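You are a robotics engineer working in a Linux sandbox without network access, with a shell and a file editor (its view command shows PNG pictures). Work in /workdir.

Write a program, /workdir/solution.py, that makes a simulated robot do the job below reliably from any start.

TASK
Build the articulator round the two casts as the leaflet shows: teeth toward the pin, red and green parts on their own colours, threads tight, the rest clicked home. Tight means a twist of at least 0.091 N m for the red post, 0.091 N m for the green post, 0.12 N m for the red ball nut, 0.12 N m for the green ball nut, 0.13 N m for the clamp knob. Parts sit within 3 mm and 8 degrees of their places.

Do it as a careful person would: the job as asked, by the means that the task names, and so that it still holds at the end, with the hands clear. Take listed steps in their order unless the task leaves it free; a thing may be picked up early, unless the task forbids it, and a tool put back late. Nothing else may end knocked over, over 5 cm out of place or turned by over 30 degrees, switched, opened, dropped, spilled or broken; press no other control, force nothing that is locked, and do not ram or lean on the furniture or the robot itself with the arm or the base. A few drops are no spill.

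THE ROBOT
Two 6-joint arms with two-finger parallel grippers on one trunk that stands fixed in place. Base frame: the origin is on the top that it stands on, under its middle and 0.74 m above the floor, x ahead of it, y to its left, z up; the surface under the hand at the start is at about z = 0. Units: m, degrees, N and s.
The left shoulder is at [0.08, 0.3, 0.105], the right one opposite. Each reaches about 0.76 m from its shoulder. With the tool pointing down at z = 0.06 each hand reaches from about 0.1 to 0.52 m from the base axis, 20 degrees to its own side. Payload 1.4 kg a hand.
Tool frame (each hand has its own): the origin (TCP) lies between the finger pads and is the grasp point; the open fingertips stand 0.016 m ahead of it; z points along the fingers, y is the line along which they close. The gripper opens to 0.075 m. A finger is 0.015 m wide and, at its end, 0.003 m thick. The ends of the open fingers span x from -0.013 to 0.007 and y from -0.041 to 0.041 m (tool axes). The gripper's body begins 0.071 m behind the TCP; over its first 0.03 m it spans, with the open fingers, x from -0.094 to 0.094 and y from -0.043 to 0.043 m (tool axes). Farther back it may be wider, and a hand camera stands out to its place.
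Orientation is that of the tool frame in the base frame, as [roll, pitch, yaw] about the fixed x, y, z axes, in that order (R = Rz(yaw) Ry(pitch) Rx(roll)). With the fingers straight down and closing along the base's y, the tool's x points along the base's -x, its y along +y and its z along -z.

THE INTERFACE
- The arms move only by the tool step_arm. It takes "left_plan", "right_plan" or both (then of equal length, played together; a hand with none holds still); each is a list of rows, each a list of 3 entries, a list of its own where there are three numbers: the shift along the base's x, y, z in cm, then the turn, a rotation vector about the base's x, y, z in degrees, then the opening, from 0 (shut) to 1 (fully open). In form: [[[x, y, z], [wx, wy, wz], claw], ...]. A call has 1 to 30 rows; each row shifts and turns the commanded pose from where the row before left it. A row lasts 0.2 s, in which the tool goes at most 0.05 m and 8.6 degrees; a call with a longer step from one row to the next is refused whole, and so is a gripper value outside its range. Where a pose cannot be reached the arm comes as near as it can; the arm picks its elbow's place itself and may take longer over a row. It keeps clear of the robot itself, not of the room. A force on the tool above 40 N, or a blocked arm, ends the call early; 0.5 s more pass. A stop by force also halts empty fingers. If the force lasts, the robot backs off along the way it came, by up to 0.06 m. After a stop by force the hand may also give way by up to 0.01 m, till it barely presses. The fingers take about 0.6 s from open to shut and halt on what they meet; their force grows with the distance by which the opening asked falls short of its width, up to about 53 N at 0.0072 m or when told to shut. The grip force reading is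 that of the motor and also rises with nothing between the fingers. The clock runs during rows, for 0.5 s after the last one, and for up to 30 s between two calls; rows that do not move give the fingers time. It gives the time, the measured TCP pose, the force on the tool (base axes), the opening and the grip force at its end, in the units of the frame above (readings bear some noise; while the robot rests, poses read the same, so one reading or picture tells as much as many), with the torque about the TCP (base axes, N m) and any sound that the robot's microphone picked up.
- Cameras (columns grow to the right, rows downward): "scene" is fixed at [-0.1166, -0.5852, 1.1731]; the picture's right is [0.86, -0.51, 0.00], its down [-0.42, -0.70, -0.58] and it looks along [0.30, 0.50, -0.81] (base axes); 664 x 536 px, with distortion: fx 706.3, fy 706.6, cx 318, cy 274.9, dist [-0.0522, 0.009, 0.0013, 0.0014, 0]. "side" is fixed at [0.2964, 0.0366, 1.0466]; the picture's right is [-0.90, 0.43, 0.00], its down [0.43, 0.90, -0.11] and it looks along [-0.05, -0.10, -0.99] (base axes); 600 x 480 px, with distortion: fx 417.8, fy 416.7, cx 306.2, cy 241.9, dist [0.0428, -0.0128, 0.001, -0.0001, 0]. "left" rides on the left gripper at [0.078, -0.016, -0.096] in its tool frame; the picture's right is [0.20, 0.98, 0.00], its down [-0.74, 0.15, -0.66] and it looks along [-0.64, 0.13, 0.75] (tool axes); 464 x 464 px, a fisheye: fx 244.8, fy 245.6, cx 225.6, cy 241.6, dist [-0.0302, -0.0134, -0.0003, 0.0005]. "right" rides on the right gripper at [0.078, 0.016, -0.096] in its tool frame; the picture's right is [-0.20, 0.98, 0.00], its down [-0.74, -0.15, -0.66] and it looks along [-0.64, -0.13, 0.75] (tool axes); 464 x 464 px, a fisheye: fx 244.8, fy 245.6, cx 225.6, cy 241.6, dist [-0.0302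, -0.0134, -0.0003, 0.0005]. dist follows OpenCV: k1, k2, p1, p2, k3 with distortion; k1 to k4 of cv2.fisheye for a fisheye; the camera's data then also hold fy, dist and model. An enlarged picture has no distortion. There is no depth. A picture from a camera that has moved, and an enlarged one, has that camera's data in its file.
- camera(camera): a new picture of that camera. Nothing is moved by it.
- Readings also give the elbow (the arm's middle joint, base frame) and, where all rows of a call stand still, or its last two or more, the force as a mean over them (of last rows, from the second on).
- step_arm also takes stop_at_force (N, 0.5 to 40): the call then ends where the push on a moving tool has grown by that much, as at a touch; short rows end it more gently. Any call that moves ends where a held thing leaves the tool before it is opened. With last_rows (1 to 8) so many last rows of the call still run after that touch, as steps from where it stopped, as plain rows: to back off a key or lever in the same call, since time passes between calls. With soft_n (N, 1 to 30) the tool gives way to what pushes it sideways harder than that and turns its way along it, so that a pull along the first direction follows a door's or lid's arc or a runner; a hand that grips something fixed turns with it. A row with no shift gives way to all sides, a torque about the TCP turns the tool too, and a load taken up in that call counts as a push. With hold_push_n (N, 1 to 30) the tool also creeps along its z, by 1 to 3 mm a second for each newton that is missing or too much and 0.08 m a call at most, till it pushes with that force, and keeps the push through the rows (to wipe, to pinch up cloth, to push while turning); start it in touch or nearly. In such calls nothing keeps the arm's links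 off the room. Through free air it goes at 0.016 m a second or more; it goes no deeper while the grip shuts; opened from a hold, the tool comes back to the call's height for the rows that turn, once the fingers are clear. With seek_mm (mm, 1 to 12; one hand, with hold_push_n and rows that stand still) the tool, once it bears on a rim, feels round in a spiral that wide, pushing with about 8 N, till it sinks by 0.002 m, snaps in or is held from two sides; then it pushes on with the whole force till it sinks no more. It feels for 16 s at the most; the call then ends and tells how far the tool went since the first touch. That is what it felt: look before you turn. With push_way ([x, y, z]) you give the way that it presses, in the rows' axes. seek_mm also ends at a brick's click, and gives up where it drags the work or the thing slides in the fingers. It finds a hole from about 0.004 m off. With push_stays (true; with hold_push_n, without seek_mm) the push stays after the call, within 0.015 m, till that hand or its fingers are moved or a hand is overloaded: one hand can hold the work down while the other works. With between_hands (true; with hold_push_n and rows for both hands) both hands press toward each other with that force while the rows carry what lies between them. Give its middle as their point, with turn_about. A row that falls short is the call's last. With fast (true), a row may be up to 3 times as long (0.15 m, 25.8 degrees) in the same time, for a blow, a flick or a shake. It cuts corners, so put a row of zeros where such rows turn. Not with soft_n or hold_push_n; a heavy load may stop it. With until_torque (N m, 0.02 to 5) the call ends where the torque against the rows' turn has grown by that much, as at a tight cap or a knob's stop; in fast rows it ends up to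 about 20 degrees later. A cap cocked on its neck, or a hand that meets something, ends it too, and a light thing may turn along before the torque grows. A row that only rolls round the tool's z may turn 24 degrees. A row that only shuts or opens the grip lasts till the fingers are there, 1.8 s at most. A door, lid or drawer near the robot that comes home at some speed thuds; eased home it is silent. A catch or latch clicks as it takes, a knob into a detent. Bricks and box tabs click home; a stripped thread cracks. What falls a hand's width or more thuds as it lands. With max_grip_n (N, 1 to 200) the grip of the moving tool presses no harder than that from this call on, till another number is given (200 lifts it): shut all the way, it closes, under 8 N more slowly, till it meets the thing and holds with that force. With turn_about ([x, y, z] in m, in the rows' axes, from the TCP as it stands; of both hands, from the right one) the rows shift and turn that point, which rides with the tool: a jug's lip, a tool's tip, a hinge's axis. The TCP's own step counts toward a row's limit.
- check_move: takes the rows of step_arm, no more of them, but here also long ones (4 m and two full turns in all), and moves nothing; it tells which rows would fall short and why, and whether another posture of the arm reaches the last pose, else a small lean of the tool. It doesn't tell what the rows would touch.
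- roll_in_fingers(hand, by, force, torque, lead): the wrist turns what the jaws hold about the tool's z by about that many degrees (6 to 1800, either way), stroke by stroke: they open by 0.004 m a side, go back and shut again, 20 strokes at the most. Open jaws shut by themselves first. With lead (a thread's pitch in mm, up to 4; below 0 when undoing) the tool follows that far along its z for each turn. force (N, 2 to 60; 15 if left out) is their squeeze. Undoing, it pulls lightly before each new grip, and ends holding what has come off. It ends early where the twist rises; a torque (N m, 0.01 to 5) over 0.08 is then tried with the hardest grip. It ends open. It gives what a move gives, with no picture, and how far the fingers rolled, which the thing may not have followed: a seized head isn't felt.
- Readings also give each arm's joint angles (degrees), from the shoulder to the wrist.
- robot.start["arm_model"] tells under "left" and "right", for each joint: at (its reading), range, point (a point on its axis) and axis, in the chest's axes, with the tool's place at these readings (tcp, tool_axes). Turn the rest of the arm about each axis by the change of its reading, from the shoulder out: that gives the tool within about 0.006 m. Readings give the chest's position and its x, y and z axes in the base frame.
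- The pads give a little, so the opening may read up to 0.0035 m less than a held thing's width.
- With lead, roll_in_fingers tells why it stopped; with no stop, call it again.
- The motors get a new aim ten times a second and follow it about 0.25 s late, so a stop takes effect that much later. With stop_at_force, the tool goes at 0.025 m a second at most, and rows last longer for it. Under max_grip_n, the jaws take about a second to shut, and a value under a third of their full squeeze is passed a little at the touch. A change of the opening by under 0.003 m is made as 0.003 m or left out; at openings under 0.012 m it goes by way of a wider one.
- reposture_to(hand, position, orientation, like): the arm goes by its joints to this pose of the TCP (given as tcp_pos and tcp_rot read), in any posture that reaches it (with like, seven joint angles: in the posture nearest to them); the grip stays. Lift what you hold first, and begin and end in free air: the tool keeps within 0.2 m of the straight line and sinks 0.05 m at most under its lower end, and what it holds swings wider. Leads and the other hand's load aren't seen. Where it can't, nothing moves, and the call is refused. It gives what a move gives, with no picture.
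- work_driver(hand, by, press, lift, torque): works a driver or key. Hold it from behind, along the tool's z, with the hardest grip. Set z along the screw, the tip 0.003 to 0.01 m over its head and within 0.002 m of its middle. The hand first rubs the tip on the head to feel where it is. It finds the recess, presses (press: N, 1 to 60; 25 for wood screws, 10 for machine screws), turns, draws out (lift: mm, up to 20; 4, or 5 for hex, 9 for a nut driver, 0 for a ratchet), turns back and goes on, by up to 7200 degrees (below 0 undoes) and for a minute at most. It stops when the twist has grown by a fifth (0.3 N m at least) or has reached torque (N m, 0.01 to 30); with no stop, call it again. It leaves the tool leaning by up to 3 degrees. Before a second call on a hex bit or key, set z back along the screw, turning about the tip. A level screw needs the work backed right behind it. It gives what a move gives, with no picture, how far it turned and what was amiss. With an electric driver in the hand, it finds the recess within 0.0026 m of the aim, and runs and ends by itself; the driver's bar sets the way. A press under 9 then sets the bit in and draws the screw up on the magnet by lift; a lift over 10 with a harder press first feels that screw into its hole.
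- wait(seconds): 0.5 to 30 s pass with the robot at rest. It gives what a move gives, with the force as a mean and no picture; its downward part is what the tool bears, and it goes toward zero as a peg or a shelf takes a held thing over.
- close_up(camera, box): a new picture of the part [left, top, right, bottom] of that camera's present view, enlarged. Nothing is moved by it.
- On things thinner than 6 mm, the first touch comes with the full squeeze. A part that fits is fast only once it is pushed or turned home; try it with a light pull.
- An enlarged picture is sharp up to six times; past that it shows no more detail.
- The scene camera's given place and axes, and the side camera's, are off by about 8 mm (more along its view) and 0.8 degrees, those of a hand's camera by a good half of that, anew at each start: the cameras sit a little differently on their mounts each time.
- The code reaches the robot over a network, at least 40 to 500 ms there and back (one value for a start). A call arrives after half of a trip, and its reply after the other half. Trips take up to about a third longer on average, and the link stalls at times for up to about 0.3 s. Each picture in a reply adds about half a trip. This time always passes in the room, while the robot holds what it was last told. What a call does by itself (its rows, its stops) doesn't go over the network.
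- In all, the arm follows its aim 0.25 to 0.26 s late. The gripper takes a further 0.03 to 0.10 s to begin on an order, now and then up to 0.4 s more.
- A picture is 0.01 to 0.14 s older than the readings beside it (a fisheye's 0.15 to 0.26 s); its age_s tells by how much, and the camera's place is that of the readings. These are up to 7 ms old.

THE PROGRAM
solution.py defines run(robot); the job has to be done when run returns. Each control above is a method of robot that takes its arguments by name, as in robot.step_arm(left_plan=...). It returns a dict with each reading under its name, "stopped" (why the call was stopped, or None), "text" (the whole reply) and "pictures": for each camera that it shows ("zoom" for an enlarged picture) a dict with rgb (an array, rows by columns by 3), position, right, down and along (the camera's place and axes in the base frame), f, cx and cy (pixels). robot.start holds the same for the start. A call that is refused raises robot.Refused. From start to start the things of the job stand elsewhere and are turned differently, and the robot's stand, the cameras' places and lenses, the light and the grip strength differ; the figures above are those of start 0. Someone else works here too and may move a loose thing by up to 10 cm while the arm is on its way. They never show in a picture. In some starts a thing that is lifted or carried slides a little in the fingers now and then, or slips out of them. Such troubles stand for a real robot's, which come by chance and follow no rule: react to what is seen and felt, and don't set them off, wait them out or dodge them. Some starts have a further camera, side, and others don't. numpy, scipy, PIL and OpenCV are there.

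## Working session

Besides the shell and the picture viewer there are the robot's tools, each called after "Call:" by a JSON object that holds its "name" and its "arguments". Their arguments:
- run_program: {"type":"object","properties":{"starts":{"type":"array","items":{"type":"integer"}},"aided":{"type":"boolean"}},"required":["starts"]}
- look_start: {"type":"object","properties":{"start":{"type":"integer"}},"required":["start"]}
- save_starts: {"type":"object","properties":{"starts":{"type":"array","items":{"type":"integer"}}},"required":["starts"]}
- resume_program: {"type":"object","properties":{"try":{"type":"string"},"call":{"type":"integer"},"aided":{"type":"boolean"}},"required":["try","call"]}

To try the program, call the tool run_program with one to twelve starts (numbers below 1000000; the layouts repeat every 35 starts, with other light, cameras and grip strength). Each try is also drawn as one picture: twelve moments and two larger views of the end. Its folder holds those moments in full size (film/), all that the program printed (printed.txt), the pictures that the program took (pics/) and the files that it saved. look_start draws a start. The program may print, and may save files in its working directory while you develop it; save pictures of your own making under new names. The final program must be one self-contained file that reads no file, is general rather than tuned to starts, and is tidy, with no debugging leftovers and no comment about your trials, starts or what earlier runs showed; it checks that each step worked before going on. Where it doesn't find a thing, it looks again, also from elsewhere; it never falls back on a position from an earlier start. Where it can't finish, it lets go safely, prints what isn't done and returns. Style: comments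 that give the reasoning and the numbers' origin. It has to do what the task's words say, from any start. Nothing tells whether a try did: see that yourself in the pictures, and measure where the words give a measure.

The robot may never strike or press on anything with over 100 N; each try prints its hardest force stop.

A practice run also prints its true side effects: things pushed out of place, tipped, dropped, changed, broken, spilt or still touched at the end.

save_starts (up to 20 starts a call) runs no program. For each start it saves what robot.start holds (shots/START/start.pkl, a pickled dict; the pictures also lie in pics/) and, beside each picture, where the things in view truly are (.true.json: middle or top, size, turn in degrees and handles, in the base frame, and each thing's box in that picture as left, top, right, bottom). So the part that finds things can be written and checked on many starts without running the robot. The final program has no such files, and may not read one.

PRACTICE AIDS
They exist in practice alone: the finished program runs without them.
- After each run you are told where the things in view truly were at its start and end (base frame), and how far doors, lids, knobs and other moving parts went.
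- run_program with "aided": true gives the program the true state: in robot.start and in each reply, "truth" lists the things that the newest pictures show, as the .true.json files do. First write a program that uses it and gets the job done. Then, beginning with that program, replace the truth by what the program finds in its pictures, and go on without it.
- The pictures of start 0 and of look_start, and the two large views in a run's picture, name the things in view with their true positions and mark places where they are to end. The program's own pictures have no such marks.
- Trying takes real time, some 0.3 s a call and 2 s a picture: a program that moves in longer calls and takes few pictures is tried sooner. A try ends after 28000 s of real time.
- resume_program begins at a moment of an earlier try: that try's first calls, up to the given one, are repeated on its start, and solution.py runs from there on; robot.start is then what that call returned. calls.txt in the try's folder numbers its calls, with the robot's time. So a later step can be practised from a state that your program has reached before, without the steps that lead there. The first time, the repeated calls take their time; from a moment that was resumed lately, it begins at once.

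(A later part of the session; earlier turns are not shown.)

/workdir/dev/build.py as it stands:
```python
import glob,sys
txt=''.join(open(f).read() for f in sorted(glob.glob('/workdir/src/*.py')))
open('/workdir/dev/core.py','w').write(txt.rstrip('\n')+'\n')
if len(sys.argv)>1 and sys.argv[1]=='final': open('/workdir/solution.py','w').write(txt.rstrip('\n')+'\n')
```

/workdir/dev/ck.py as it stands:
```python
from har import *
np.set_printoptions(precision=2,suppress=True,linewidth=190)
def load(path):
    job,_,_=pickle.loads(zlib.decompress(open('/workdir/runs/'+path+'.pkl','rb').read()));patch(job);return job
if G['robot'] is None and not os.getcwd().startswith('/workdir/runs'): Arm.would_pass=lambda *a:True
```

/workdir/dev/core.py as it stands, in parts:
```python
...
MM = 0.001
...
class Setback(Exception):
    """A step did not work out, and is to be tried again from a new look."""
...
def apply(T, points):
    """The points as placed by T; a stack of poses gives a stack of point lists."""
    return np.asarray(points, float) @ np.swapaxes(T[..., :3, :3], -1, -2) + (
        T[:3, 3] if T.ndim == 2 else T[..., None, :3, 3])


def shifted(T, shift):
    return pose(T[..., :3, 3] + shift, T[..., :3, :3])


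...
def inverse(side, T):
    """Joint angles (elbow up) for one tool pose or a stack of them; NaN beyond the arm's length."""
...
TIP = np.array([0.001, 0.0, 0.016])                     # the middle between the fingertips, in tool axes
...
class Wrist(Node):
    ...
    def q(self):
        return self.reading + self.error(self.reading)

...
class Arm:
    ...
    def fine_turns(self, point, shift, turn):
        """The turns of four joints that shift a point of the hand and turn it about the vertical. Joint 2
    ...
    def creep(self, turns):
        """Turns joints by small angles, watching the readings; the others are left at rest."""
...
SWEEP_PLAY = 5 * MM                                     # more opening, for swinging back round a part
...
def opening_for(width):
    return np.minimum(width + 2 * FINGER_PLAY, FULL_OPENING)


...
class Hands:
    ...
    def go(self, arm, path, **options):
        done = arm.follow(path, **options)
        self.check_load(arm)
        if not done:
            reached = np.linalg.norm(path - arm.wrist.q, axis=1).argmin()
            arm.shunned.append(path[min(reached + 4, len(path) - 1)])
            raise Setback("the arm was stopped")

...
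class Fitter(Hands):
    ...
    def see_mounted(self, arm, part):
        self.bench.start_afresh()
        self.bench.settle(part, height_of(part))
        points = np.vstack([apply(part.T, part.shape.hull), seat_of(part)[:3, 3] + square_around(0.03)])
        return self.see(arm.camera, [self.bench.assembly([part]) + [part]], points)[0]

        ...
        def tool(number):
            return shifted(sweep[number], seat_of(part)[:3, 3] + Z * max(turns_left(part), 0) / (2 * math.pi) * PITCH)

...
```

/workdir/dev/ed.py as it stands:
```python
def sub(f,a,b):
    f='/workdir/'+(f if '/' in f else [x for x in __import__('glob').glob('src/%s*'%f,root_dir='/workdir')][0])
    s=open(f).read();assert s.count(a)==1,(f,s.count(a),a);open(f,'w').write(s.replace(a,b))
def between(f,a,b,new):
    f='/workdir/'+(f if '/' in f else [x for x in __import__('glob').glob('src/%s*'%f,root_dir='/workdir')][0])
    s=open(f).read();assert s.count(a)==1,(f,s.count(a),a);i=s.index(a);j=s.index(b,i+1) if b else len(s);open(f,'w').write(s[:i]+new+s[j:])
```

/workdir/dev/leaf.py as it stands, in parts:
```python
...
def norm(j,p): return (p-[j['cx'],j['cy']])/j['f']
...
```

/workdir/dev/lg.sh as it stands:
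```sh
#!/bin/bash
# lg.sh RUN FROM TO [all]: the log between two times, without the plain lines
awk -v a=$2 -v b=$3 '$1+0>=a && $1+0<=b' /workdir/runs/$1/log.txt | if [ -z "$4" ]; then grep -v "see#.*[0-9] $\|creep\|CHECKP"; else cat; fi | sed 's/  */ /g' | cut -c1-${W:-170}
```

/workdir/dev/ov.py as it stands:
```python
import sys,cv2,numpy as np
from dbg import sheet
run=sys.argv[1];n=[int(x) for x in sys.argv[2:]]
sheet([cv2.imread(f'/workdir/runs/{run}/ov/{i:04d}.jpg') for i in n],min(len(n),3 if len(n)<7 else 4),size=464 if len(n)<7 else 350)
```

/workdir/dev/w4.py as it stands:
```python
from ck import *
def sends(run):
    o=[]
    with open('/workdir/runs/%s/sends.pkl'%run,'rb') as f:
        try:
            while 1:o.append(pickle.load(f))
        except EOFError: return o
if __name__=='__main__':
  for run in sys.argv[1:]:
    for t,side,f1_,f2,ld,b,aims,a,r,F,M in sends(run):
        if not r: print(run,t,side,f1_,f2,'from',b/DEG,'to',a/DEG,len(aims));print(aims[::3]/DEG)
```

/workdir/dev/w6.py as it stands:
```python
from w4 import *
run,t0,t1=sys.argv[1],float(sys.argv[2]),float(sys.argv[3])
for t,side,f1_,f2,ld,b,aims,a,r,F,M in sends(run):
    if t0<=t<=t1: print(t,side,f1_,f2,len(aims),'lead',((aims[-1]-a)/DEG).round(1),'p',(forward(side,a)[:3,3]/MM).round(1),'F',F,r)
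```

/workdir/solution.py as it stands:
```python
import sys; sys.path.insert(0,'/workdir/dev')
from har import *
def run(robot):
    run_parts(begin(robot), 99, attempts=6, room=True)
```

```bash
cd /workdir; W=150 dev/lg.sh 037_start54 1290 1545 all; cat src/50_arm.py
```

```text
1292.8 travel = right p[334.2 -289.3 140.5] F[1.1 1.7 2.9] Mz-0.08 w32.7
1292.8 see#248 ri lower frame 0.65 su0.5 d[-0.7 -0.7 -0.8] 0.2 
1292.8 see_articulator = right True yaw -73.6
1295.0 see#249 ri lower frame 0.69 su0.9 d[0.5 -2.0 -0.5] 0.4 
1297.3 creep = [0.0 -1.0 0.0 -1.1 0.4 0.1]
1297.3 see#250 ri lower frame 0.69 su0.7 d[-0.1 1.1 -0.4] 0.1 
1297.3 close_in = J2 1.30 rest [-0.3 0.8 -0.0] tilt 1.8 p[336.9 -292.6 114.0] F[3.8 0.2 3.5] Mz0.05 w32.7
1299.7 creep = [0.0 1.3 0.0 0.0 0.0 0.0]
1315.8 stroke = 40 left 2120 push 12 lim 0.40 0.00 0.02 0.02 0.03 0.04 0.04 0.06 0.07
1319.0 see#251 ri lower frame 0.62 su0.5 d[-0.8 1.2 0.3] 0.3 
1321.3 creep = [0.0 -0.7 0.0 -0.4 0.3 0.0]
1334.6 stroke = 200 left 1919 push 0 lim 0.00 
1338.6 see#252 ri lower frame 0.60 su0.4 d[-0.1 0.3 0.3] 0.1 
1340.9 creep = [0.0 -0.9 0.0 -0.6 0.2 0.0]
1354.0 stroke = 200 left 1719 push 0 lim 0.00 
1358.1 see#253 ri lower frame 0.62 su0.5 d[0.0 0.2 0.2] 0.1 
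1360.3 creep = [0.0 -1.1 0.0 -0.7 0.1 0.0]
1373.5 stroke = 200 left 1518 push 0 lim 0.00 
1377.6 see#254 ri lower frame 0.62 su0.6 d[0.3 -0.4 0.2] 0.2 
1380.1 creep = [0.0 -0.8 0.0 -0.6 0.1 0.0]
1392.1 stroke = 200 left 1317 push 0 lim 0.00 
1396.2 see#255 ri lower frame 0.62 su0.4 d[-1.2 0.3 0.1] 0.2 
1398.4 creep = [0.0 -1.0 0.0 -0.4 0.0 0.0]
1410.7 stroke = 200 left 1117 push 0 lim 0.00 
1414.8 see#256 ri lower frame 0.62 su0.5 d[0.6 -0.2 0.2] 0.1 
1417.1 creep = [0.0 -1.0 0.0 -0.7 -0.0 -0.0]
1429.6 stroke = 200 left 916 push 0 lim 0.00 
1433.7 see#257 ri lower frame 0.61 su0.5 d[0.2 -0.1 0.2] 0.1 
1438.2 creep = [0.0 -1.0 0.0 0.0 0.6 0.0]
1451.4 stroke = 200 left 715 push 0 lim 0.00 
1455.5 see#258 ri lower frame 0.64 su1.7 d[-2.6 -3.9 -0.4] 2.2 
1461.0 creep = [0.0 -0.4 0.0 6.3 4.1 -0.0]
1464.9 SETBACK green ball nut, attempt 1: the fingers have missed the green ball nut
1464.9 clear_hands 
1476.7 tighten green ball nut
1482.3 travel = right p[325.7 -293.0 131.1] F[-1.8 -0.5 1.1] Mz-0.08 w33.0
1482.3 see#259 ri lower frame 0.65 su2.1 d[0.6 -3.2 -0.6] 4.8 
1482.3 see_articulator = right True yaw -79.9
1486.1 see#260 ri lower frame 0.69 su0.8 d[1.4 -0.5 -0.2] 0.3 
1490.4 creep = [0.0 -1.6 0.0 -0.8 -0.4 0.1]
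1490.4 see#261 ri lower frame 0.69 su0.8 d[-0.2 -0.5 -0.3] 0.1 
1490.4 close_in = J2 0.43 rest [-0.7 0.4 0.1] tilt 2.1 p[332.7 -303.1 105.9] F[3.1 0.7 3.0] Mz0.03 w33.0
1492.6 creep = [0.0 0.4 0.0 0.0 0.0 0.0]
1508.7 stroke = 40 left 674 push 12 lim 0.40 -0.02 -0.01 -0.01 -0.01 0.00 0.00 0.01 0.01
1512.0 see#262 ri lower frame 0.62 su0.7 d[-0.0 0.1 0.4] 0.2 
1517.4 creep = [0.0 -1.2 0.0 0.9 2.1 -0.0]
1529.8 stroke = 200 left 474 push 0 lim 0.00 
1533.8 see#263 ri lower frame 0.66 su2.2 d[-2.9 -3.8 -0.5] 3.2 
1539.2 creep = [0.0 -0.3 0.0 6.6 3.0 -0.0]
1543.1 SETBACK green ball nut, attempt 2: the fingers have missed the green ball nut
1543.1 clear_hands 


# ======================================================================================
# Moving an arm. Joint angles are true ones, as believed, unless they are called readings.
# ======================================================================================

FULL_OPENING = 0.075
# Fitted to the logged aims, readings and forces of many moves: the stiffness of the joints (N m per
# radian), how far a sliding joint trails its aim (give or take 0.2 degrees), and how much farther
# joints 2 to 4 do for each N m that they bear.
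STIFFNESS = np.array([80, 80, 80, 10, 10, 10])
LAG = np.array([0.53, 0.38, 0.5, 0.72, 0.88, 0.82]) * DEG
LAG_UNDER_LOAD = np.array([0.125, 0.125, 0.45]) * DEG
CLOSE_ENOUGH = np.array([0.06, 0.1, 0.1, 0.07, 0.08, 0.2]) * DEG       # about the readings' noise


def read_pose(reply, side):
    return pose(reply[side + "_tcp_pos"], Rotation.from_euler("xyz", reply[side + "_tcp_rot"], degrees=True).as_matrix())


def row_for(step, opening):
    return [(step[:3] * 100).tolist(), (step[3:] / DEG).tolist(), float(opening / FULL_OPENING)]


def drawn_up(q, lean, wrist):
    """The same bearing with the forearm rising a little, so that the hand is 0.2 m or more up."""
    return np.array([q[0], lean * DEG, (69 - lean) * DEG, wrist * DEG, 0, q[5]])


def joint_line(*stations, step=2 * DEG):
    return np.vstack([stations[0]] + [np.linspace(a, b, 2 + int(np.abs(b - a).max() / step))[1:]
                                      for a, b in zip(stations, stations[1:])])


class Arm:
    def __init__(self, robot, belief, side):
        self.robot, self.belief, self.side = robot, belief, side
        self.aim = read_pose(robot.start, side)         # the commanded pose, which the rows count from
        self.wrist = Wrist(side, inverse(side, self.aim))
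        belief.add(self.wrist, Wrist.SPREAD)
        self.camera = Camera(robot, belief, side, self.wrist)
        self.fingers = [Body(finger(way), np.eye(4), self.wrist) for way in (-1, 1)]
        self.opening, self.load, self.held_width, self.clicks = FULL_OPENING, None, 0.0, 0
        self.partner = None
        self.extra_lags = np.zeros((2, 6))              # learned, for joints that turn backward and forward
        self.shunned = []                               # postures in which something has gone wrong
        # Turned to its own side and drawn up, it is out of the other's way and of the fixed cameras'.
        self.parking = np.array([95 if side == "left" else -95, 6, 63, 80, 0, 0]) * DEG
        self.note(robot.start)

    def note(self, reply):
        self.reply, self.width = reply, reply[self.side + "_gripper_width"]
        self.force, self.torque = (np.array(reply[self.side + name]) for name in ("_wrist_force", "_torque"))
        heard = set(re.findall("snap|click|pop", reply.get("text", "")))
        self.clicks += bool(heard - {"pop"}) - ("pop" in heard)         # a push fit pops as it comes out
        self.belief.move_arm(self.wrist, inverse(self.side, read_pose(reply, self.side)))
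        for body, way in zip(self.fingers, (-1, 1)):
            body.value = pose(Y * way * self.width / 2)

    def spheres(self, q):
        """Its bulk in a posture, without the thin blades of the fingers."""
        fingers = finger_spheres(self.width)
        hand = np.vstack([fingers[fingers[:, 3] > 0.012], hand_spheres(self.side)])
        return np.vstack([placed(forward(self.side, q), hand), link_spheres(self.side, q)])

    def own_ends(self):
        """The fingers and what they carry, in tool axes."""
        spheres = finger_spheres(max(self.width, self.opening))
        return spheres if self.load is None else np.vstack([spheres, placed(self.load.value, self.load.shape.spheres)])

    def ends(self, q):
        return placed(forward(self.side, q), self.own_ends())

    def from_shunned(self, q):
        """How far each of a stack of postures is from the shunned ones. The roll matters least."""
        weights = (1, 1, 1, 0.7, 0.7, 0.4)
        return cdist(q * weights, np.array(self.shunned) * weights).min(1) if self.shunned else np.full(len(q), math.pi)

    def reading_for(self, q):
        return q - self.wrist.error(q - self.wrist.error(q))

    def room(self, q):
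        """As joint_room(), for the readings that go with these angles."""
        return joint_room(q - self.wrist.value[:6])

    def send(self, aims, **options):
        """Plays one row for each of the joint aims. Tells whether all of them were carried out."""
        rows, longest = [], 3 if options.get("fast") else 1
        for q in aims:
            T = forward(self.side, np.clip(q, JOINT_LOW, JOINT_HIGH))
            step = difference(T, self.aim)
            count = 1 + int(max(np.linalg.norm(step[:3]) / 0.048, np.linalg.norm(step[3:]) / (8.4 * DEG)) / longest)
            rows += [row_for(step / count, self.opening)] * count
            self.aim = T
        for first in range(0, len(rows), 30):
            self.note(self.robot.step_arm(**{self.side + "_plan": rows[first:first + 30]}, **options))
            self.partner.note(self.reply)               # an arm at rest creeps, by some millimetres a minute
            if self.reply["stopped"] or "out of reach" in self.reply["text"]:
                self.regain_aim()
                return False
        return True

    def would_pass(self, postures, opening):
        """Whether the robot would let the arm come down through these postures."""
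        way = [*joint_line(self.wrist.q, drawn_up(postures[0], -10, 60), postures[0], step=30 * DEG)[1:-1], *postures]
        aims = [self.aim] + [forward(self.side, self.reading_for(q)) for q in way]
        rows = [row_for(difference(after, before), opening) for before, after in zip(aims, aims[1:])]
        try:
            short = re.search(r"short: row (\d+, )*(\d+)", self.robot.check_move(**{self.side + "_plan": rows})["text"])
        except self.robot.Refused:
            return False
        return not short or int(short[2]) <= len(rows) - len(postures)

    def regain_aim(self):
        """After a call that ended early the commanded pose is known only if the reply tells of it."""
        reply, self.aim = self.reply, read_pose(self.reply, self.side)
        if "now the measured one" not in reply["text"]:
            try:
                self.note(self.robot.reposture_to(hand=self.side, position=reply[self.side + "_tcp_pos"],
                                                  orientation=reply[self.side + "_tcp_rot"],
                                                  like=reply[self.side + "_joint angles"]))
            except self.robot.Refused:
                pass

    def lead(self):
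        return inverse(self.side, self.aim) - self.wrist.reading

    def lag(self, way, q=None):
        """How far the aim must be ahead for the joints to slide in the ways given by signs."""
        lag = LAG + np.where(way > 0, self.extra_lags[1], self.extra_lags[0])
        lag[1:4] += LAG_UNDER_LOAD * np.abs(weight_torques(self.wrist.reading if q is None else q))
        return way * lag

    def resting_lead(self):
        """The lead that is farthest from making any joint slide."""
        return (self.lag(np.ones(6)) + self.lag(-np.ones(6))) / 2

    def learn_lags(self, turned):
        """Friction differs with the start, the posture and the load. In free air a joint that has just
        turned shows its lag, and one that has not shows how large that is at least."""
        for row, way in enumerate((-1, 1)):
            excess = way * (self.lead() - self.lag(np.full(6, way)))
            self.extra_lags[row] += np.where(turned * way > 0.2 * DEG, 0.6 * excess, np.maximum(excess, 0))
        self.extra_lags = self.extra_lags.clip(-1.2 * LAG, 1.5 * LAG)

    def follow(self, path, speed=0.045, push=None, **options):
        """Moves along a dense joint path, speed metres a row at most and gently at both ends. With push,
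        a point and a force, the hand is in touch with something."""
        readings = np.array([self.wrist.reading] + [self.reading_for(q) for q in path[1:]])
        readings[1:, 3] = np.minimum(readings[1:, 3], 85.5 * DEG)       # at its very end joint 4 falls short
        poses = forward(self.side, readings)
        steps = np.array([difference(b, a) for a, b in zip(poses, poses[1:])])
        # The longest turn of a row, 8.6 degrees, counts as much as its longest shift, 0.05 m.
        lengths = np.maximum(np.linalg.norm(steps[:, :3], axis=1), np.linalg.norm(steps[:, 3:], axis=1) / 3.1) + 1e-9
        gone = np.cumsum(lengths) - lengths / 2
        rows = np.r_[0, np.cumsum(lengths / np.minimum(speed, 0.004 + 0.7 * np.minimum(gone, lengths.sum() - gone)))]
        times = np.linspace(0, rows[-1], 2 + int(rows[-1]))
        readings = np.stack([np.interp(times, rows, column) for column in readings.T], 1)
        aims, way, run = [], np.zeros(6), np.zeros(6)
        for before, after in zip(readings, readings[1:]):
            way = np.where(np.abs(after - before) > 0.02 * DEG, np.sign(after - before), way)
            run = np.maximum(run * way, 0) * way + after - before
            aims.append(after + self.lag(way, after) + (self.bias_for(*push, after + self.wrist.error(after)) if push else 0))
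        done = self.send(aims + aims[-1:], **options)
        if done and not push:
            self.learn_lags(run + self.wrist.reading - readings[-1])
        return done

    def line_to(self, T):
        """The joint path that takes the tool straight to T, leaning it only where it must."""
        start = self.wrist.T
        step = difference(T, start)
        count = 2 + int(max(np.linalg.norm(step[:3]) / (3 * MM), np.linalg.norm(step[3:]) / (2 * DEG)))
        poses = np.array([nudged(start, step * share) for share in np.linspace(0, 1, count)])
        path = inverse(self.side, poses)
        if self.room(path[1:]).min() < 0:
            path = np.where(self.room(path)[:, None] < 0, inverse_leaning(self.side, poses), path)
        if np.isnan(path).any():
            raise Setback("the arm does not reach")
        return path

    def point_jacobian(self, point, q=None):
        q = self.wrist.q if q is None else q
        matrix = jacobian(self.side, q)
        matrix[:3] += np.cross(matrix[3:].T, point - forward(self.side, q)[:3, 3]).T
        return matrix

    def fine_turns(self, point, shift, turn):
        """The turns of four joints that shift a point of the hand and turn it about the vertical. Joint 2
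        makes the last way down; the others are the wrist's, which run smoothly, unless it leans far."""
        matrix, options = self.point_jacobian(point)[[0, 1, 2, 5]], []
        for joints, price in (([1, 3, 4, 5], 1), ([1, 2, 4, 5], 3), ([0, 1, 3, 5], 3), ([0, 1, 2, 5], 5)):
            solver = np.linalg.pinv(matrix[:, joints])
            turns = np.zeros(6)
            turns[joints] = solver @ np.r_[shift, turn]
            options.append((price * np.linalg.norm(solver[:, :3]), turns))
        return min(options, key=lambda option: option[0])[1]

    def bias_for(self, point, force, q=None):
        """How far the aim must lie beyond the joints for a point of the hand to exert a force."""
        return self.point_jacobian(point, q)[:3].T @ force / STIFFNESS

    def creep(self, turns):
        """Turns joints by small angles, watching the readings; the others are left at rest."""
        goal, way = self.wrist.reading + turns, np.sign(turns)
        for _ in range(4):
            before = self.wrist.reading
            way *= (goal - before) * way > CLOSE_ENOUGH
            if not way.any():
                break
            self.send([np.where(way, goal + self.lag(way), before + self.resting_lead())] * 2)
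            self.learn_lags(self.wrist.reading - before)
        self.relax()

    def sink(self, angle, bias=0.0):
        """Lowers the hand by joint 2 alone, so that friction holds the others where they were set."""
        second = np.eye(6)[1]
        start = self.wrist.reading + np.where(second, self.lag(second * np.sign(angle)), self.resting_lead())
        aims = [start + second * angle * share for share in np.linspace(0, 1, 3 + int(abs(angle) / (0.5 * DEG)))[1:]]
        return self.send(aims + [aims[-1] + bias / 2, aims[-1] + bias])

    def relax(self):
        self.send([self.wrist.reading + self.resting_lead()])

    def ease_off(self):
        """Takes a push away gently, so that the hand does not spring."""
        rest = self.resting_lead()
        self.send([self.wrist.reading + rest + (self.lead() - rest) * share for share in (0.7, 0.4, 0.1, -0.1)])
        self.relax()

    def set_grip(self, opening, **options):
        self.opening = float(opening)
        return self.send([inverse(self.side, self.aim)], **options)
```

```bash
cd /workdir/dev; python3 w6.py 037_start54 1410 1466; python3 ov.py 037_start54 256 257 258 259
```

```text
1410.7 right set_grip stroke 1 lead [-0.3  0.2 -0.7  0.6 -0.  -0.8] p [ 331.8 -288.9  104.3] F [ 0.5  0.4 -0.1] True
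1414.8 right follow g 17 lead [ 0.1 -0.9 -0.7  0.9 -0.7 -2.7] p [ 327.6 -288.4  100.1] F [6.6 0.4 2.2] True
1416.2 right creep g 2 lead [-0.1 -0.8 -0.7  0.4 -0.1 -1.1] p [ 331.4 -288.2  104.6] F [5.5 0.6 2.6] True
1417.1 right relax creep 1 lead [-0.2  0.2 -0.7  0.7 -0.  -1. ] p [ 331.3 -288.2  104.4] F [3.2 0.9 1.7] True
1419.1 right set_grip stroke 1 lead [-0.2  0.2 -0.7  0.5 -0.  -1.3] p [ 330.7 -288.1  104.6] F [2.1 1.  2.9] True
1425.8 right follow g 30 lead [-0.4  0.2 -0.6  1.1 -1.  -0.6] p [ 332.  -289.2  104.9] F [ 5.9 -0.7  5.4] True
1427.3 right ease_off stroke 4 lead [-0.2  0.2 -0.7  0.6 -0.  -1.1] p [ 332.  -289.1  104.8] F [ 6.2 -0.6  5.8] True
1428.1 right relax ease_off 1 lead [-0.2  0.2 -0.7  0.6 -0.  -0.9] p [ 332.  -289.   104.8] F [ 5.8 -1.   5. ] True
1429.6 right set_grip stroke 1 lead [-0.2  0.2 -0.6  0.6 -0.  -0.9] p [ 332.  -288.8  104.9] F [-0.5 -0.4 -1. ] True
1433.7 right follow g 17 lead [ 0.1 -1.  -0.5  1.4 -0.  -2.8] p [ 330.3 -286.1   99.2] F [6.7 0.  1.7] True
1435.2 right creep g 2 lead [-0.1 -0.5 -0.8  0.8  1.  -1.2] p [ 330.4 -287.4  105.2] F [5.5 1.  3. ] True
1436.2 right creep g 2 lead [-0.1  0.3 -0.8  0.9  1.  -1.2] p [ 330.3 -288.3  104.8] F [2.3 0.4 3. ] True
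1437.3 right creep g 2 lead [-0.2  0.3 -0.8  0.9  1.  -1.1] p [ 330.1 -288.5  104.4] F [2.8 0.2 3.2] True
1438.2 right relax creep 1 lead [-0.2  0.2 -0.6  0.8  0.3 -1.2] p [ 330.3 -288.7  104.4] F [1.2 0.3 2.3] True
1440.0 right set_grip stroke 1 lead [-0.2  0.2 -0.7  0.9  0.3 -1.3] p [ 330.6 -288.4  104.3] F [ 1.7 -0.3  2. ] True
1447.6 right follow g 30 lead [-0.4  0.3 -0.6  1.1 -0.8 -0.7] p [ 332.  -289.4  104.3] F [ 5.2 -1.1  5.5] True
1449.1 right ease_off stroke 4 lead [-0.2  0.3 -0.7  0.7  0.4 -1.3] p [ 332.  -289.5  104.2] F [4.6 0.  4.9] True
1449.9 right relax ease_off 1 lead [-0.2  0.3 -0.7  0.8  0.4 -1.1] p [ 332.  -289.6  104.2] F [ 4.6 -0.2  4.9] True
1451.4 right set_grip stroke 1 lead [-0.3  0.3 -0.6  0.7  0.3 -1. ] p [ 331.9 -289.   104.4] F [0.8 0.4 0.1] True
1455.5 right follow g 17 lead [-0.3 -0.9 -0.   6.   1.6 -2.2] p [ 351.4 -275.6  100.6] F [10.1  2.8  2.6] True
1456.9 right creep g 2 lead [-0.4 -0.9 -0.7  7.3  3.5 -0.8] p [ 348.9 -282.1  103.2] F [6.  2.7 0.4] True
1457.9 right creep g 2 lead [-0.5  0.2 -0.7  6.8  3.1 -0.8] p [ 347.2 -284.2  103.8] F [ 3.6  1.5 -0.2] True
1459.0 right creep g 2 lead [-0.4  0.2 -0.7  6.8  3.  -0.7] p [ 347.1 -283.9  103.8] F [3.3 0.7 0.6] True
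1460.0 right creep g 2 lead [-0.3  0.2 -0.7  6.8  3.  -0.8] p [ 347.1 -283.7  103.8] F [4.3 1.  0.8] True
1461.0 right relax creep 1 lead [-0.3  0.2 -0.7  1.5  1.3 -0.9] p [ 349.2 -282.6  103.9] F [1.3 0.4 3. ] True
1463.8 right set_grip stroke 1 lead [-0.2  0.2 -0.8  1.6  1.  -1.1] p [ 348.9 -284.2  103.5] F [1.7 0.1 0.8] True
1464.9 right set_grip stroke 1 lead [-0.3  0.2 -0.8  1.9  1.  -1.2] p [ 350.1 -283.8  103.5] F [2.1 1.  2. ] True
1465.7 left relax clear_hands 1 lead [ 0.1 -0.2  0.1 -0.2  0.3  0.1] p [ 28.3 633.7 279.7] F [-0.1 -2.3 -5.2] True
```

View /workdir/tmp/m.png

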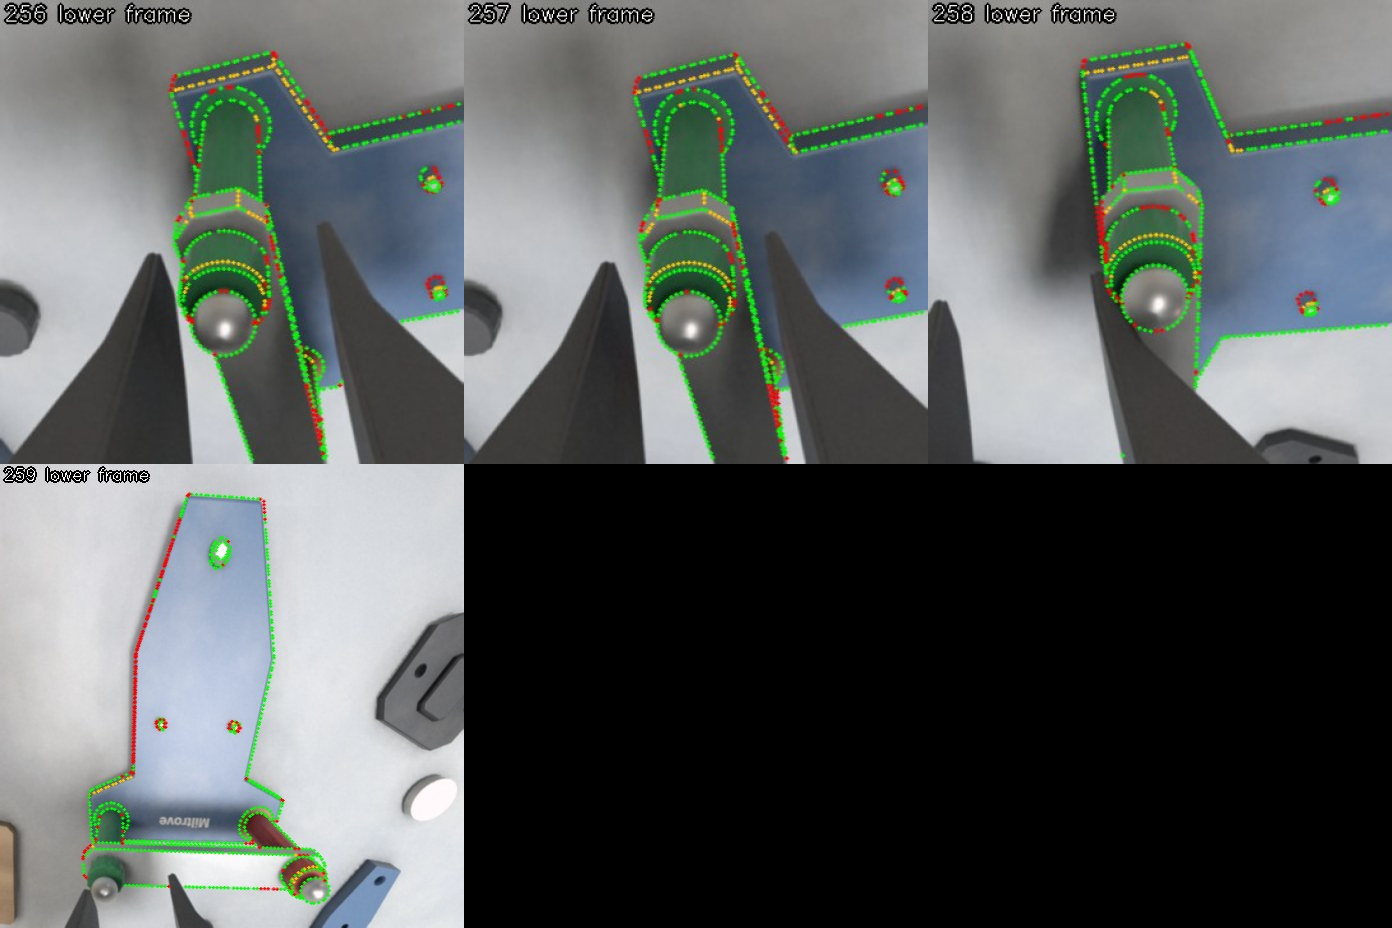

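```bash
cd /workdir/dev; cat w6.py; cat > w7.py <<'E'
from ck import *
import glob
def rd(run):
    o=[]
    with open('/workdir/runs/%s/sends.pkl'%run,'rb') as f:
        while True:
            try: o.append(pickle.load(f))
            except Exception: return o
if __name__=='__main__':
  for s in rd('037_start54'):
    if 1414<s[0]<1415: print(s[5]/DEG);print(s[6]/DEG);print(s[7]/DEG)
E
python3 w7.py; cd ..; for r in 51 54 58 60 61 62 65 42; do awk '/=====/{p=$3 $4 $5} /stroke =/{s=1;next} s&&/creep/{gsub(/[\[\]]/,""); n[p]++; a[p]+=$5; s=0} /travel|SETB/{s=0} END{for(k in n) printf "%s:%d:%.1f ",k,n[k],a[k]/n[k]; print ""}' runs/037_start$r/log.txt; done
```

```text
from w4 import *
run,t0,t1=sys.argv[1],float(sys.argv[2]),float(sys.argv[3])
for t,side,f1_,f2,ld,b,aims,a,r,F,M in sends(run):
    if t0<=t<=t1: print(t,side,f1_,f2,len(aims),'lead',((aims[-1]-a)/DEG).round(1),'p',(forward(side,a)[:3,3]/MM).round(1),'F',F,r)
[ -7.14   0.44 108.93  71.54  -0.28  88.75]
[[ -7.     2.34 106.25  73.06  -1.08  83.75]
 [ -6.94   2.98 105.42  73.44  -1.19  80.79]
 [ -6.78   3.97 104.34  73.6   -1.22  75.34]
 [ -6.18   5.91 102.31  73.72  -1.23  64.03]
 [ -4.58   8.71  99.27  74.01  -1.23  46.15]
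 [ -2.32  10.88  96.81  74.33  -1.23  28.28]
 [  0.33  12.14  95.35  74.55  -1.24  10.79]
 [  3.14  12.37  95.09  74.6   -1.25  -6.55]
 [  5.88   9.15  98.4   73.42  -1.26 -23.95]
 [  8.34   7.42 100.46  73.13  -1.26 -41.63]
 [ 10.29   4.9  103.36  72.81  -1.27 -59.83]
 [ 11.4    2.13 106.41  72.59  -1.27 -76.99]
 [ 11.68   0.46 108.17  72.53  -1.27 -86.87]
 [ 11.71  -0.39 109.05  72.52  -1.27 -91.97]
 [ 11.69  -0.78 109.45  72.52  -1.27 -94.31]
 [ 11.67  -1.17 109.84  72.53  -1.27 -96.65]
 [ 11.67  -1.17 109.84  72.53  -1.27 -96.65]]
[ 11.55  -0.32 110.49  71.67  -0.57 -93.97]
greenpost:4:0.2 redballnut:6:0.3 redpost:1:0.1 greenballnut:4:0.2 
greenpost:6:-0.2 redballnut:12:-0.3 redpost:3:0.3 clampknob:8:0.5 greenballnut:18:-0.6 
greenpost:5:0.3 redballnut:9:0.5 redpost:6:0.6 clampknob:8:0.4 greenballnut:9:0.2 
greenpost:5:0.2 redballnut:7:0.0 redpost:5:0.2 clampknob:6:0.1 greenballnut:10:-0.2 
greenpost:8:0.2 redballnut:5:0.2 redpost:5:0.0 clampknob:11:0.3 greenballnut:13:0.0 
greenpost:5:-0.1 redballnut:7:-0.0 redpost:6:0.0 clampknob:14:-0.3 greenballnut:11:0.1 
greenpost:5:0.3 redballnut:5:0.1 redpost:5:0.2 clampknob:11:0.3 greenballnut:3:0.0 
greenpost:4:0.3 redballnut:8:0.3 redpost:7:0.3 clampknob:13:0.7 greenballnut:7:-0.1 
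```

```bash
cd /workdir/dev; cat > e1.py <<'E'
from ed import *
between('74','''            """Goes round the part with open fingers, and looks''','''        arm.opening = float(opening_for(width + SWEEP_PLAY))''','''            """Goes round the part with open fingers, and looks to set them right again. A fast swing may
            sag by 5 mm, so it is made higher, or a fingertip would catch on what lies under the part."""
            path = inverse(arm.side, shifted(tool(slice(None)), Z * 4.5 * MM))
            now = np.abs(path[:, 5] - arm.wrist.q[5]).argmin()
            self.go(arm, path[np.linspace(now, number, 2 + abs(number - now)).round().astype(int)], speed=0.12, fast=True)
            self.see_mounted(arm, part)
            here, there = apply(arm.wrist.T, TIP), apply(tool(number), TIP)
            if np.linalg.norm((there - here)[:2]) > 0.012:
                raise Setback(f"the fingers are no longer round the {part.name}")
            arm.creep(arm.fine_turns(here, there - here, 0) * (1, 1, 1, 1, 1, 0))
''')
E
python3 e1.py; python3 build.py; cd ..; grep SETBACK runs/037_start*/log.txt | cut -c6-150; W=150 dev/lg.sh 037_start61 2540 2600 all
```

```text
037_start42/log.txt: 655.8 SETBACK cross bar, attempt 1: the cross bar is not where it was
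037_start42/log.txt: 750.0 SETBACK red ball nut, attempt 1: the red ball nut is not where it was
037_start42/log.txt:1496.4 SETBACK black plate, attempt 1: the arm was stopped
037_start42/log.txt:1518.0 SETBACK black plate, attempt 2: the arm was stopped
037_start51/log.txt: 733.5 SETBACK red ball nut, attempt 1: the red ball nut is not where it was
037_start51/log.txt:2167.0 SETBACK guide pin, attempt 1: the guide pin does not sit on its pegs
037_start51/log.txt:2196.1 SETBACK guide pin, attempt 2: the guide pin is not where it was
037_start51/log.txt:2563.1 SETBACK guide pin, attempt 3: no hand can take the guide pin
037_start51/log.txt:2989.8 SETBACK guide pin, attempt 4: the guide pin is not where it was
037_start51/log.txt:3001.4 SETBACK guide pin, attempt 5: no hand can take the guide pin
037_start51/log.txt:3573.9 SETBACK guide pin, attempt 6: the guide pin is nowhere to be seen
037_start54/log.txt:1464.9 SETBACK green ball nut, attempt 1: the fingers have missed the green ball nut
037_start54/log.txt:1543.1 SETBACK green ball nut, attempt 2: the fingers have missed the green ball nut
037_start54/log.txt:1620.8 SETBACK green ball nut, attempt 3: the fingers have missed the green ball nut
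037_start54/log.txt:1700.9 SETBACK green ball nut, attempt 4: the fingers have missed the green ball nut
037_start54/log.txt:1916.9 SETBACK pin table, attempt 1: the pin table is not where it was
037_start54/log.txt:1965.3 SETBACK pin table, attempt 2: the pin table is not in the fingers
037_start58/log.txt:1832.9 SETBACK upper frame, attempt 1: the upper frame is not in the fingers
037_start61/log.txt: 812.0 SETBACK red ball nut, attempt 1: the red ball nut is not where it was
037_start61/log.txt:1747.6 SETBACK lower cast, attempt 1: the arm was stopped
037_start61/log.txt:2575.8 SETBACK clamp knob, attempt 1: the fingers have missed the clamp knob
037_start62/log.txt:1769.2 SETBACK upper cast, attempt 1: the upper cast is not where it was
037_start65/log.txt:2657.8 SETBACK support pin, attempt 1: the support pin is not in the fingers
037_start65/log.txt:2706.8 SETBACK support pin, attempt 2: no hand can take the support pin
037_start65/log.txt:2761.4 SETBACK support pin, attempt 3: the support pin is not where it was
037_start65/log.txt:2819.5 SETBACK support pin, attempt 4: the support pin is not where it was
037_start65/log.txt:2877.8 SETBACK support pin, attempt 5: the support pin is not where it was
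037_start65/log.txt:2932.9 SETBACK support pin, attempt 6: the support pin is not where it was
037_start67/log.txt:1731.7 SETBACK black plate, attempt 1: the black plate is not in the fingers
037_start67/log.txt:1784.7 SETBACK black plate, attempt 2: the black plate is not in the fingers
2540.2 stroke = 104 left 21 push 0 lim 0.00 
2542.5 see#687 le lower frame 0.69 su3.2 d[0.7 -0.7 0.9] 0.7 
2547.4 creep = [0.0 -0.2 0.0 -0.4 0.4 0.0]
2564.9 stroke = 40 left -18 push 12 lim 0.32 0.14 0.14 0.14 0.14 0.15 0.15 0.17 0.20
2567.4 see#688 le lower frame 0.66 su2.5 d[0.8 0.5 0.4] 0.1 
2572.2 creep = [0.0 0.3 0.0 0.3 -0.4 -0.0]
2575.8 SETBACK clamp knob, attempt 1: the fingers have missed the clamp knob
2575.8 clear_hands 
2585.0 tighten clamp knob
2590.9 travel = left p[294.5 139.1 164.3] F[2.2 0.7 3.6] Mz-0.09 w39.5
2590.9 see#689 le lower frame 0.65 su1.1 d[-2.1 -2.3 -0.4] 0.4 
2590.9 see_articulator = left True yaw -99.5
2593.6 see#690 le lower frame 0.70 su2.8 d[0.5 -0.1 -0.5] 0.2 
2593.6 close_in = J2 0.99 rest [-0.1 0.2 0.0] tilt 0.2 p[296.2 138.3 135.9] F[1.0 1.5 3.3] Mz-0.01 w39.5
2596.3 creep = [0.0 1.0 0.0 0.0 0.0 0.0]
```

```bash
cd /workdir; (cd dev; python3 w6.py 037_start61 2564 2578);  W=150 dev/lg.sh 037_start61 2596 2700; W=170 dev/lg.sh 037_start61 1700 1765;  W=170 dev/lg.sh 037_start42 1455 1545
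```

```text
2564.9 left set_grip stroke 1 lead [ 0.2  0.1 -0.5 -0.   0.  -0.3] p [307.  118.5 132. ] F [-1.2  1.5 -1.3] True
2567.4 left follow g 9 lead [ 0.4 -1.7  0.9 -0.8 -0.8 -1.2] p [308.8 120.7 134.2] F [ 6.4 -4.6  3. ] True
2569.2 left creep g 2 lead [ 0.2  0.9 -0.6  0.7 -0.8 -0.3] p [307.3 122.3 129.1] F [-4.6  0.4 -0.9] True
2570.2 left creep g 2 lead [ 0.1 -0.1 -0.3 -0.1 -0.9 -0.4] p [307.5 122.4 129.6] F [-1.4 -1.4 -0.5] True
2571.3 left creep g 2 lead [ 0.2 -0.2 -0.4 -0.  -1.  -0.3] p [307.6 122.5 129.6] F [-0.9 -0.1 -1.2] True
2572.2 left relax creep 1 lead [ 0.2 -0.3 -0.2 -0.2 -0.3 -0.3] p [307.6 122.1 129.7] F [-0.8 -1.5 -0.6] True
2573.8 left set_grip stroke 1 lead [ 0.2 -0.4 -0.2 -0.2 -0.4 -0.2] p [307.7 121.7 129.8] F [ 0.4 -0.4  0.3] True
2575.8 left set_grip stroke 1 lead [ 0.1 -0.3 -0.2 -0.1 -0.5 -0.3] p [307.8 121.8 129.8] F [-1.  -1.1 -2.9] True
2576.7 left relax clear_hands 1 lead [ 0.2 -0.2 -0.3 -0.1 -0.2 -0.3] p [307.7 121.7 129.9] F [-0.1 -0.8 -0.5] True
2613.1 stroke = 40 left -51 push 12 lim 0.40 0.23 0.27 0.31 0.36 0.38 0.42 0.43
2627.3 stroke = 40 left -58 push 12 lim 0.41 0.46 0.50
2627.3 see_articulator = left True yaw -99.4
2641.2 stroke = 40 left -65 push 12 lim 0.41 0.45 0.47
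2641.2 see_articulator = left True yaw -99.3
2646.1 see_articulator = left True yaw -99.5
2646.1 tighten = turned 2225
2646.1 TRUE clamp knob rel [-0.2 1.1 121.0] yaw 85 tilt 0 z [114.0 128.0] frame [302.0 132.0] -101.0
2646.1 ===== support pin
2646.1 plan support pin right final=False tilt 1>0 take[0.0 3.6 22.0] q[ 74 19 107 55 0 10]>[ 53 19 107 54 0 98] 1.3s
2662.6 travel = right p[132.6 -16.1 54.1] F[1.7 -0.1 3.3] Mz0.08 w22.4
2662.6 pick support pin
2671.8 close_in = J2 0.75 rest [-0.3 0.1 0.0] tilt 0.3 p[133.4 -12.9 23.4] F[-0.3 -0.3 0.0] Mz0.03 w22.4
2677.1 set_down support pin
2681.9 travel = right p[232.3 2.9 51.2] F[2.7 4.9 0.0] Mz0.06 w10.6
2685.8 sink = p[234.1 3.5 17.8] F[-1.5 -1.1 2.5] Mz-0.03 w10.6
2689.5 plan support pin left final=True tilt 43>45 take[0.0 2.5 19.5] q[-65 -4 142 1 -13 -15]>[-60 7 111 64 -45 87] 1.3s
1701.1 see_seat = [2 2] h 9.6 off [1.5 -2.4] sd [0.1 0.1 0.1] tilt 0.1
1704.0 see_seat = [2 2] h 10.0 off [2.7 -0.9] sd [0.1 0.1 0.1] tilt 0.5
1706.9 see_seat = [2 2] h 10.1 off [0.0 -1.3] sd [0.1 0.1 0.1] tilt 0.2
1710.9 see_seat = [2 2] h 10.1 off [0.8 -2.0] sd [0.1 0.1 0.1] tilt 0.2
1710.9 close_in = J2 1.14 rest [0.2 0.9 0.2] tilt 0.7 p[233.9 143.7 43.4] F[1.6 -0.2 -1.5] Mz0.06 w26.6
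1714.4 sink = p[232.1 145.2 33.6] F[0.0 2.1 3.1] Mz0.04 w26.6
1714.4 see_seat = [2 2] h 0.8 off [-0.4 0.2] sd [0.1 0.1 0.1] tilt 1.9
1720.4 >> heard: snap
1733.8 TRUE pin table rel [0.3 -64.0 21.0] yaw -7 tilt 0 z [16.0 26.0] frame [302.0 132.0] -101.0
1733.8 ===== lower cast
1733.8 would_pass = False left [-21 -3 147 62 -16 30]
1733.8 would_pass = True left [ 7 19 129 71 -6 9]
1733.8 would_pass = True left [ 8 10 133 67 -6 10]
1733.8 would_pass = True left [ 8 10 133 67 -6 10]
1733.8 would_pass = True left [ 7 16 132 70 -7 9]
1733.8 would_pass = False left [-21 -4 147 63 -16 30]
1733.8 would_pass = False left [-21 -4 147 63 -16 30]
1733.8 would_pass = False left [-24 5 145 64 -18 25]
1733.8 would_pass = False left [-24 5 145 64 -18 25]
1733.8 plan lower cast left final=False tilt 31>30 take[-0.0 15.6 7.1] q[ 8 10 133 67 -6 10]>[ 10 17 123 65 17 -32] 3.3s
1743.6 travel = left p[154.4 334.9 59.1] F[1.3 -1.3 1.7] Mz0.01 w69.5
1743.6 pick lower cast
1746.7 >> left hand out of reach, approached as far as the arm can: row 4 (row 4: the arm would meet the robot's body; short by 0.005 m and 0.0 degrees)
1747.6 follow = p[153.9 338.2 34.4] F[0.9 -0.5 -0.3] Mz0.05 w69.5
1747.6 SETBACK lower cast, attempt 1: the arm was stopped
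1747.6 clear_hands 
1759.5 would_pass = True left [ 7 18 129 70 -7 9]
1759.5 would_pass = True left [ 8 10 133 67 -6 11]
1759.5 would_pass = True left [ 8 10 133 67 -6 11]
1759.5 would_pass = True left [ 7 16 132 69 -7 10]
1759.5 plan lower cast left final=False tilt 31>30 take[-0.0 15.6 7.1] q[ 8 10 133 67 -6 11]>[ 10 17 123 65 17 -32] 3.9s
1463.9 stroke = 40 left -31 push 12 lim 0.28 0.21 0.28 0.30
1463.9 see_articulator = left True yaw -92.0
1486.0 stroke = 40 left -58 push 12 lim 0.28 0.19 0.19 0.27 0.27 0.32 0.36
1486.0 see_articulator = left True yaw -92.2
1489.2 see_articulator = left True yaw -92.4
1489.2 tighten = turned 2218
1489.2 TRUE green ball nut rel [50.0 54.9 98.0] yaw -44 tilt 0 z [86.0 111.0] frame [288.0 219.0] -91.0
1489.2 ===== black plate
1489.2 would_pass = True left [ 8 10 135 66 5 -9]
1489.2 would_pass = True left [ 8 10 135 66 5 -9]
1489.2 would_pass = True left [ 35 2 143 63 13 -25]
1489.2 would_pass = True left [ 35 2 143 63 13 -25]
1489.2 would_pass = True left [ 32 -7 146 62 11 -29]
1489.2 plan black plate left final=True tilt 23>22 take[-0.0 0.0 4.0] q[ 32 -7 146 62 11 -29]>[-48 -6 139 48 -22 90] 0.7s
1496.4 >> stopped in row 19 (left hand): the arm was blocked (arm near the robot's body); the commanded pose is now the measured one
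1496.4 follow = p[163.2 295.8 57.5] F[-4.7 -0.8 -1.4] Mz0.05 w74.7
1496.4 SETBACK black plate, attempt 1: the arm was stopped
1496.4 clear_hands 
1508.2 would_pass = True left [ 8 10 135 66 5 -9]
1508.2 would_pass = True left [ 8 10 135 66 5 -9]
1508.2 would_pass = False left [-39 -16 147 61 -8 33]
1508.2 would_pass = False left [-39 -16 147 61 -8 33]
1508.2 would_pass = False left [-43 -6 145 62 -10 28]
1508.2 would_pass = False left [-43 -6 145 62 -10 28]
1508.2 would_pass = False left [ 1 -27 150 58 0 -17]
1508.2 would_pass = False left [ 1 -27 150 58 0 -17]
1508.2 would_pass = True left [ 7 1 139 64 4 -10]
1508.2 would_pass = True left [ 7 1 139 64 4 -10]
1508.2 would_pass = False left [ 1 -28 150 59 0 -17]
1508.2 would_pass = False left [ 1 -28 150 59 0 -17]
1508.2 would_pass = False left [ -2 -38 153 58 -2 -20]
1508.2 would_pass = False left [ -2 -38 153 58 -2 -20]
1508.2 would_pass = True left [ 35 2 143 63 13 -25]
1508.2 plan black plate left final=True tilt 31>30 take[-0.0 0.0 4.0] q[ 35 2 143 63 13 -25]>[-53 -3 140 46 -29 84] 1.8s
1515.9 travel = left p[157.0 299.2 52.8] F[1.9 5.2 0.2] Mz-0.08 w74.7
1515.9 pick black plate
1517.2 >> left hand out of reach, approached as far as the arm can: row 1 (row 1: the arm would meet the robot's body; short by 0.008 m and 2.0 degrees)
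1518.0 follow = p[157.4 299.7 52.5] F[0.1 1.2 -0.8] Mz0.00 w74.7
1518.0 SETBACK black plate, attempt 2: the arm was stopped
1518.0 clear_hands 
1519.8 >> left hand out of reach, approached as far as the arm can: row 2 (row 2: the arm would meet the robot's body; short by 0.004 m and 0.0 degrees)
1519.8 follow = p[156.3 299.1 61.1] F[-0.2 -0.9 -3.6] Mz0.07 w74.7
1520.7 >> left hand out of reach, approached as far as the arm can: row 1 (row 1: the arm would meet the robot's body; short by 0.009 m and 1.0 degrees)
1520.7 follow = p[155.6 299.0 61.8] F[0.3 -1.1 -3.6] Mz0.05 w74.7
1521.6 >> left hand out of reach, approached as far as the arm can: row 1 (row 1: the arm would meet the robot's body; short by 0.008 m and 1.0 degrees)
1521.6 follow = p[155.7 298.9 61.8] F[0.4 -1.4 -3.7] Mz0.04 w74.7
1526.4 would_pass = True left [ 7 10 135 66 5 -9]
1526.4 would_pass = True left [ 7 10 135 66 5 -9]
1526.4 would_pass = False left [-39 -15 147 61 -7 32]
1526.4 would_pass = False left [-39 -15 147 61 -7 32]
1526.4 would_pass = False left [-43 -6 145 62 -10 28]
1526.4 would_pass = False left [-43 -6 145 62 -10 28]
1526.4 would_pass = False left [ 1 -27 150 58 0 -17]
1526.4 would_pass = False left [ 1 -27 150 58 0 -17]
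1526.4 would_pass = True left [ 6 1 139 64 4 -10]
1526.4 would_pass = True left [ 6 1 139 64 4 -10]
1526.4 would_pass = False left [ 1 -28 150 59 0 -17]
1526.4 would_pass = False left [ 1 -28 150 59 0 -17]
1526.4 would_pass = False left [ -2 -38 153 58 -2 -20]
1526.4 would_pass = False left [ -2 -38 153 58 -2 -20]
1526.4 would_pass = False left [ 3 -17 147 59 2 -14]
1526.4 would_pass = False left [ 3 -17 147 59 2 -14]
1526.4 would_pass = False left [-38 -20 148 59 -4 34]
1526.4 would_pass = False left [-38 -20 148 59 -4 34]
1526.4 would_pass = False left [ 34 2 143 63 13 -25]
1526.4 would_pass = False left [ 34 2 143 63 13 -25]
1526.4 would_pass = False left [ -3 -38 153 59 -2 -20]
1526.4 would_pass = False left [ -3 -38 153 59 -2 -20]
1526.4 would_pass = False left [ 31 -7 146 62 11 -30]
1526.4 would_pass = False left [ 31 -7 146 62 11 -30]
1526.4 would_pass = False left [-38 -21 148 60 -4 34]
1526.4 would_pass = False left [-38 -21 148 60 -4 34]
1526.4 would_pass = False left [ 3 -18 146 60 2 -14]
1526.4 would_pass = False left [ 3 -18 146 60 2 -14]
1526.4 would_pass = True left [ 7 4 136 64 4 -10]
1526.4 plan black plate left final=False tilt 31>30 take[-0.0 -0.0 4.0] q[ 7 10 135 66 5 -9]>[ -56 21 116 36 29 -103] 5.2s
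1539.4 travel = left p[155.5 293.6 56.0] F[-0.9 2.8 2.8] Mz-0.07 w67.9
1539.4 pick black plate
```

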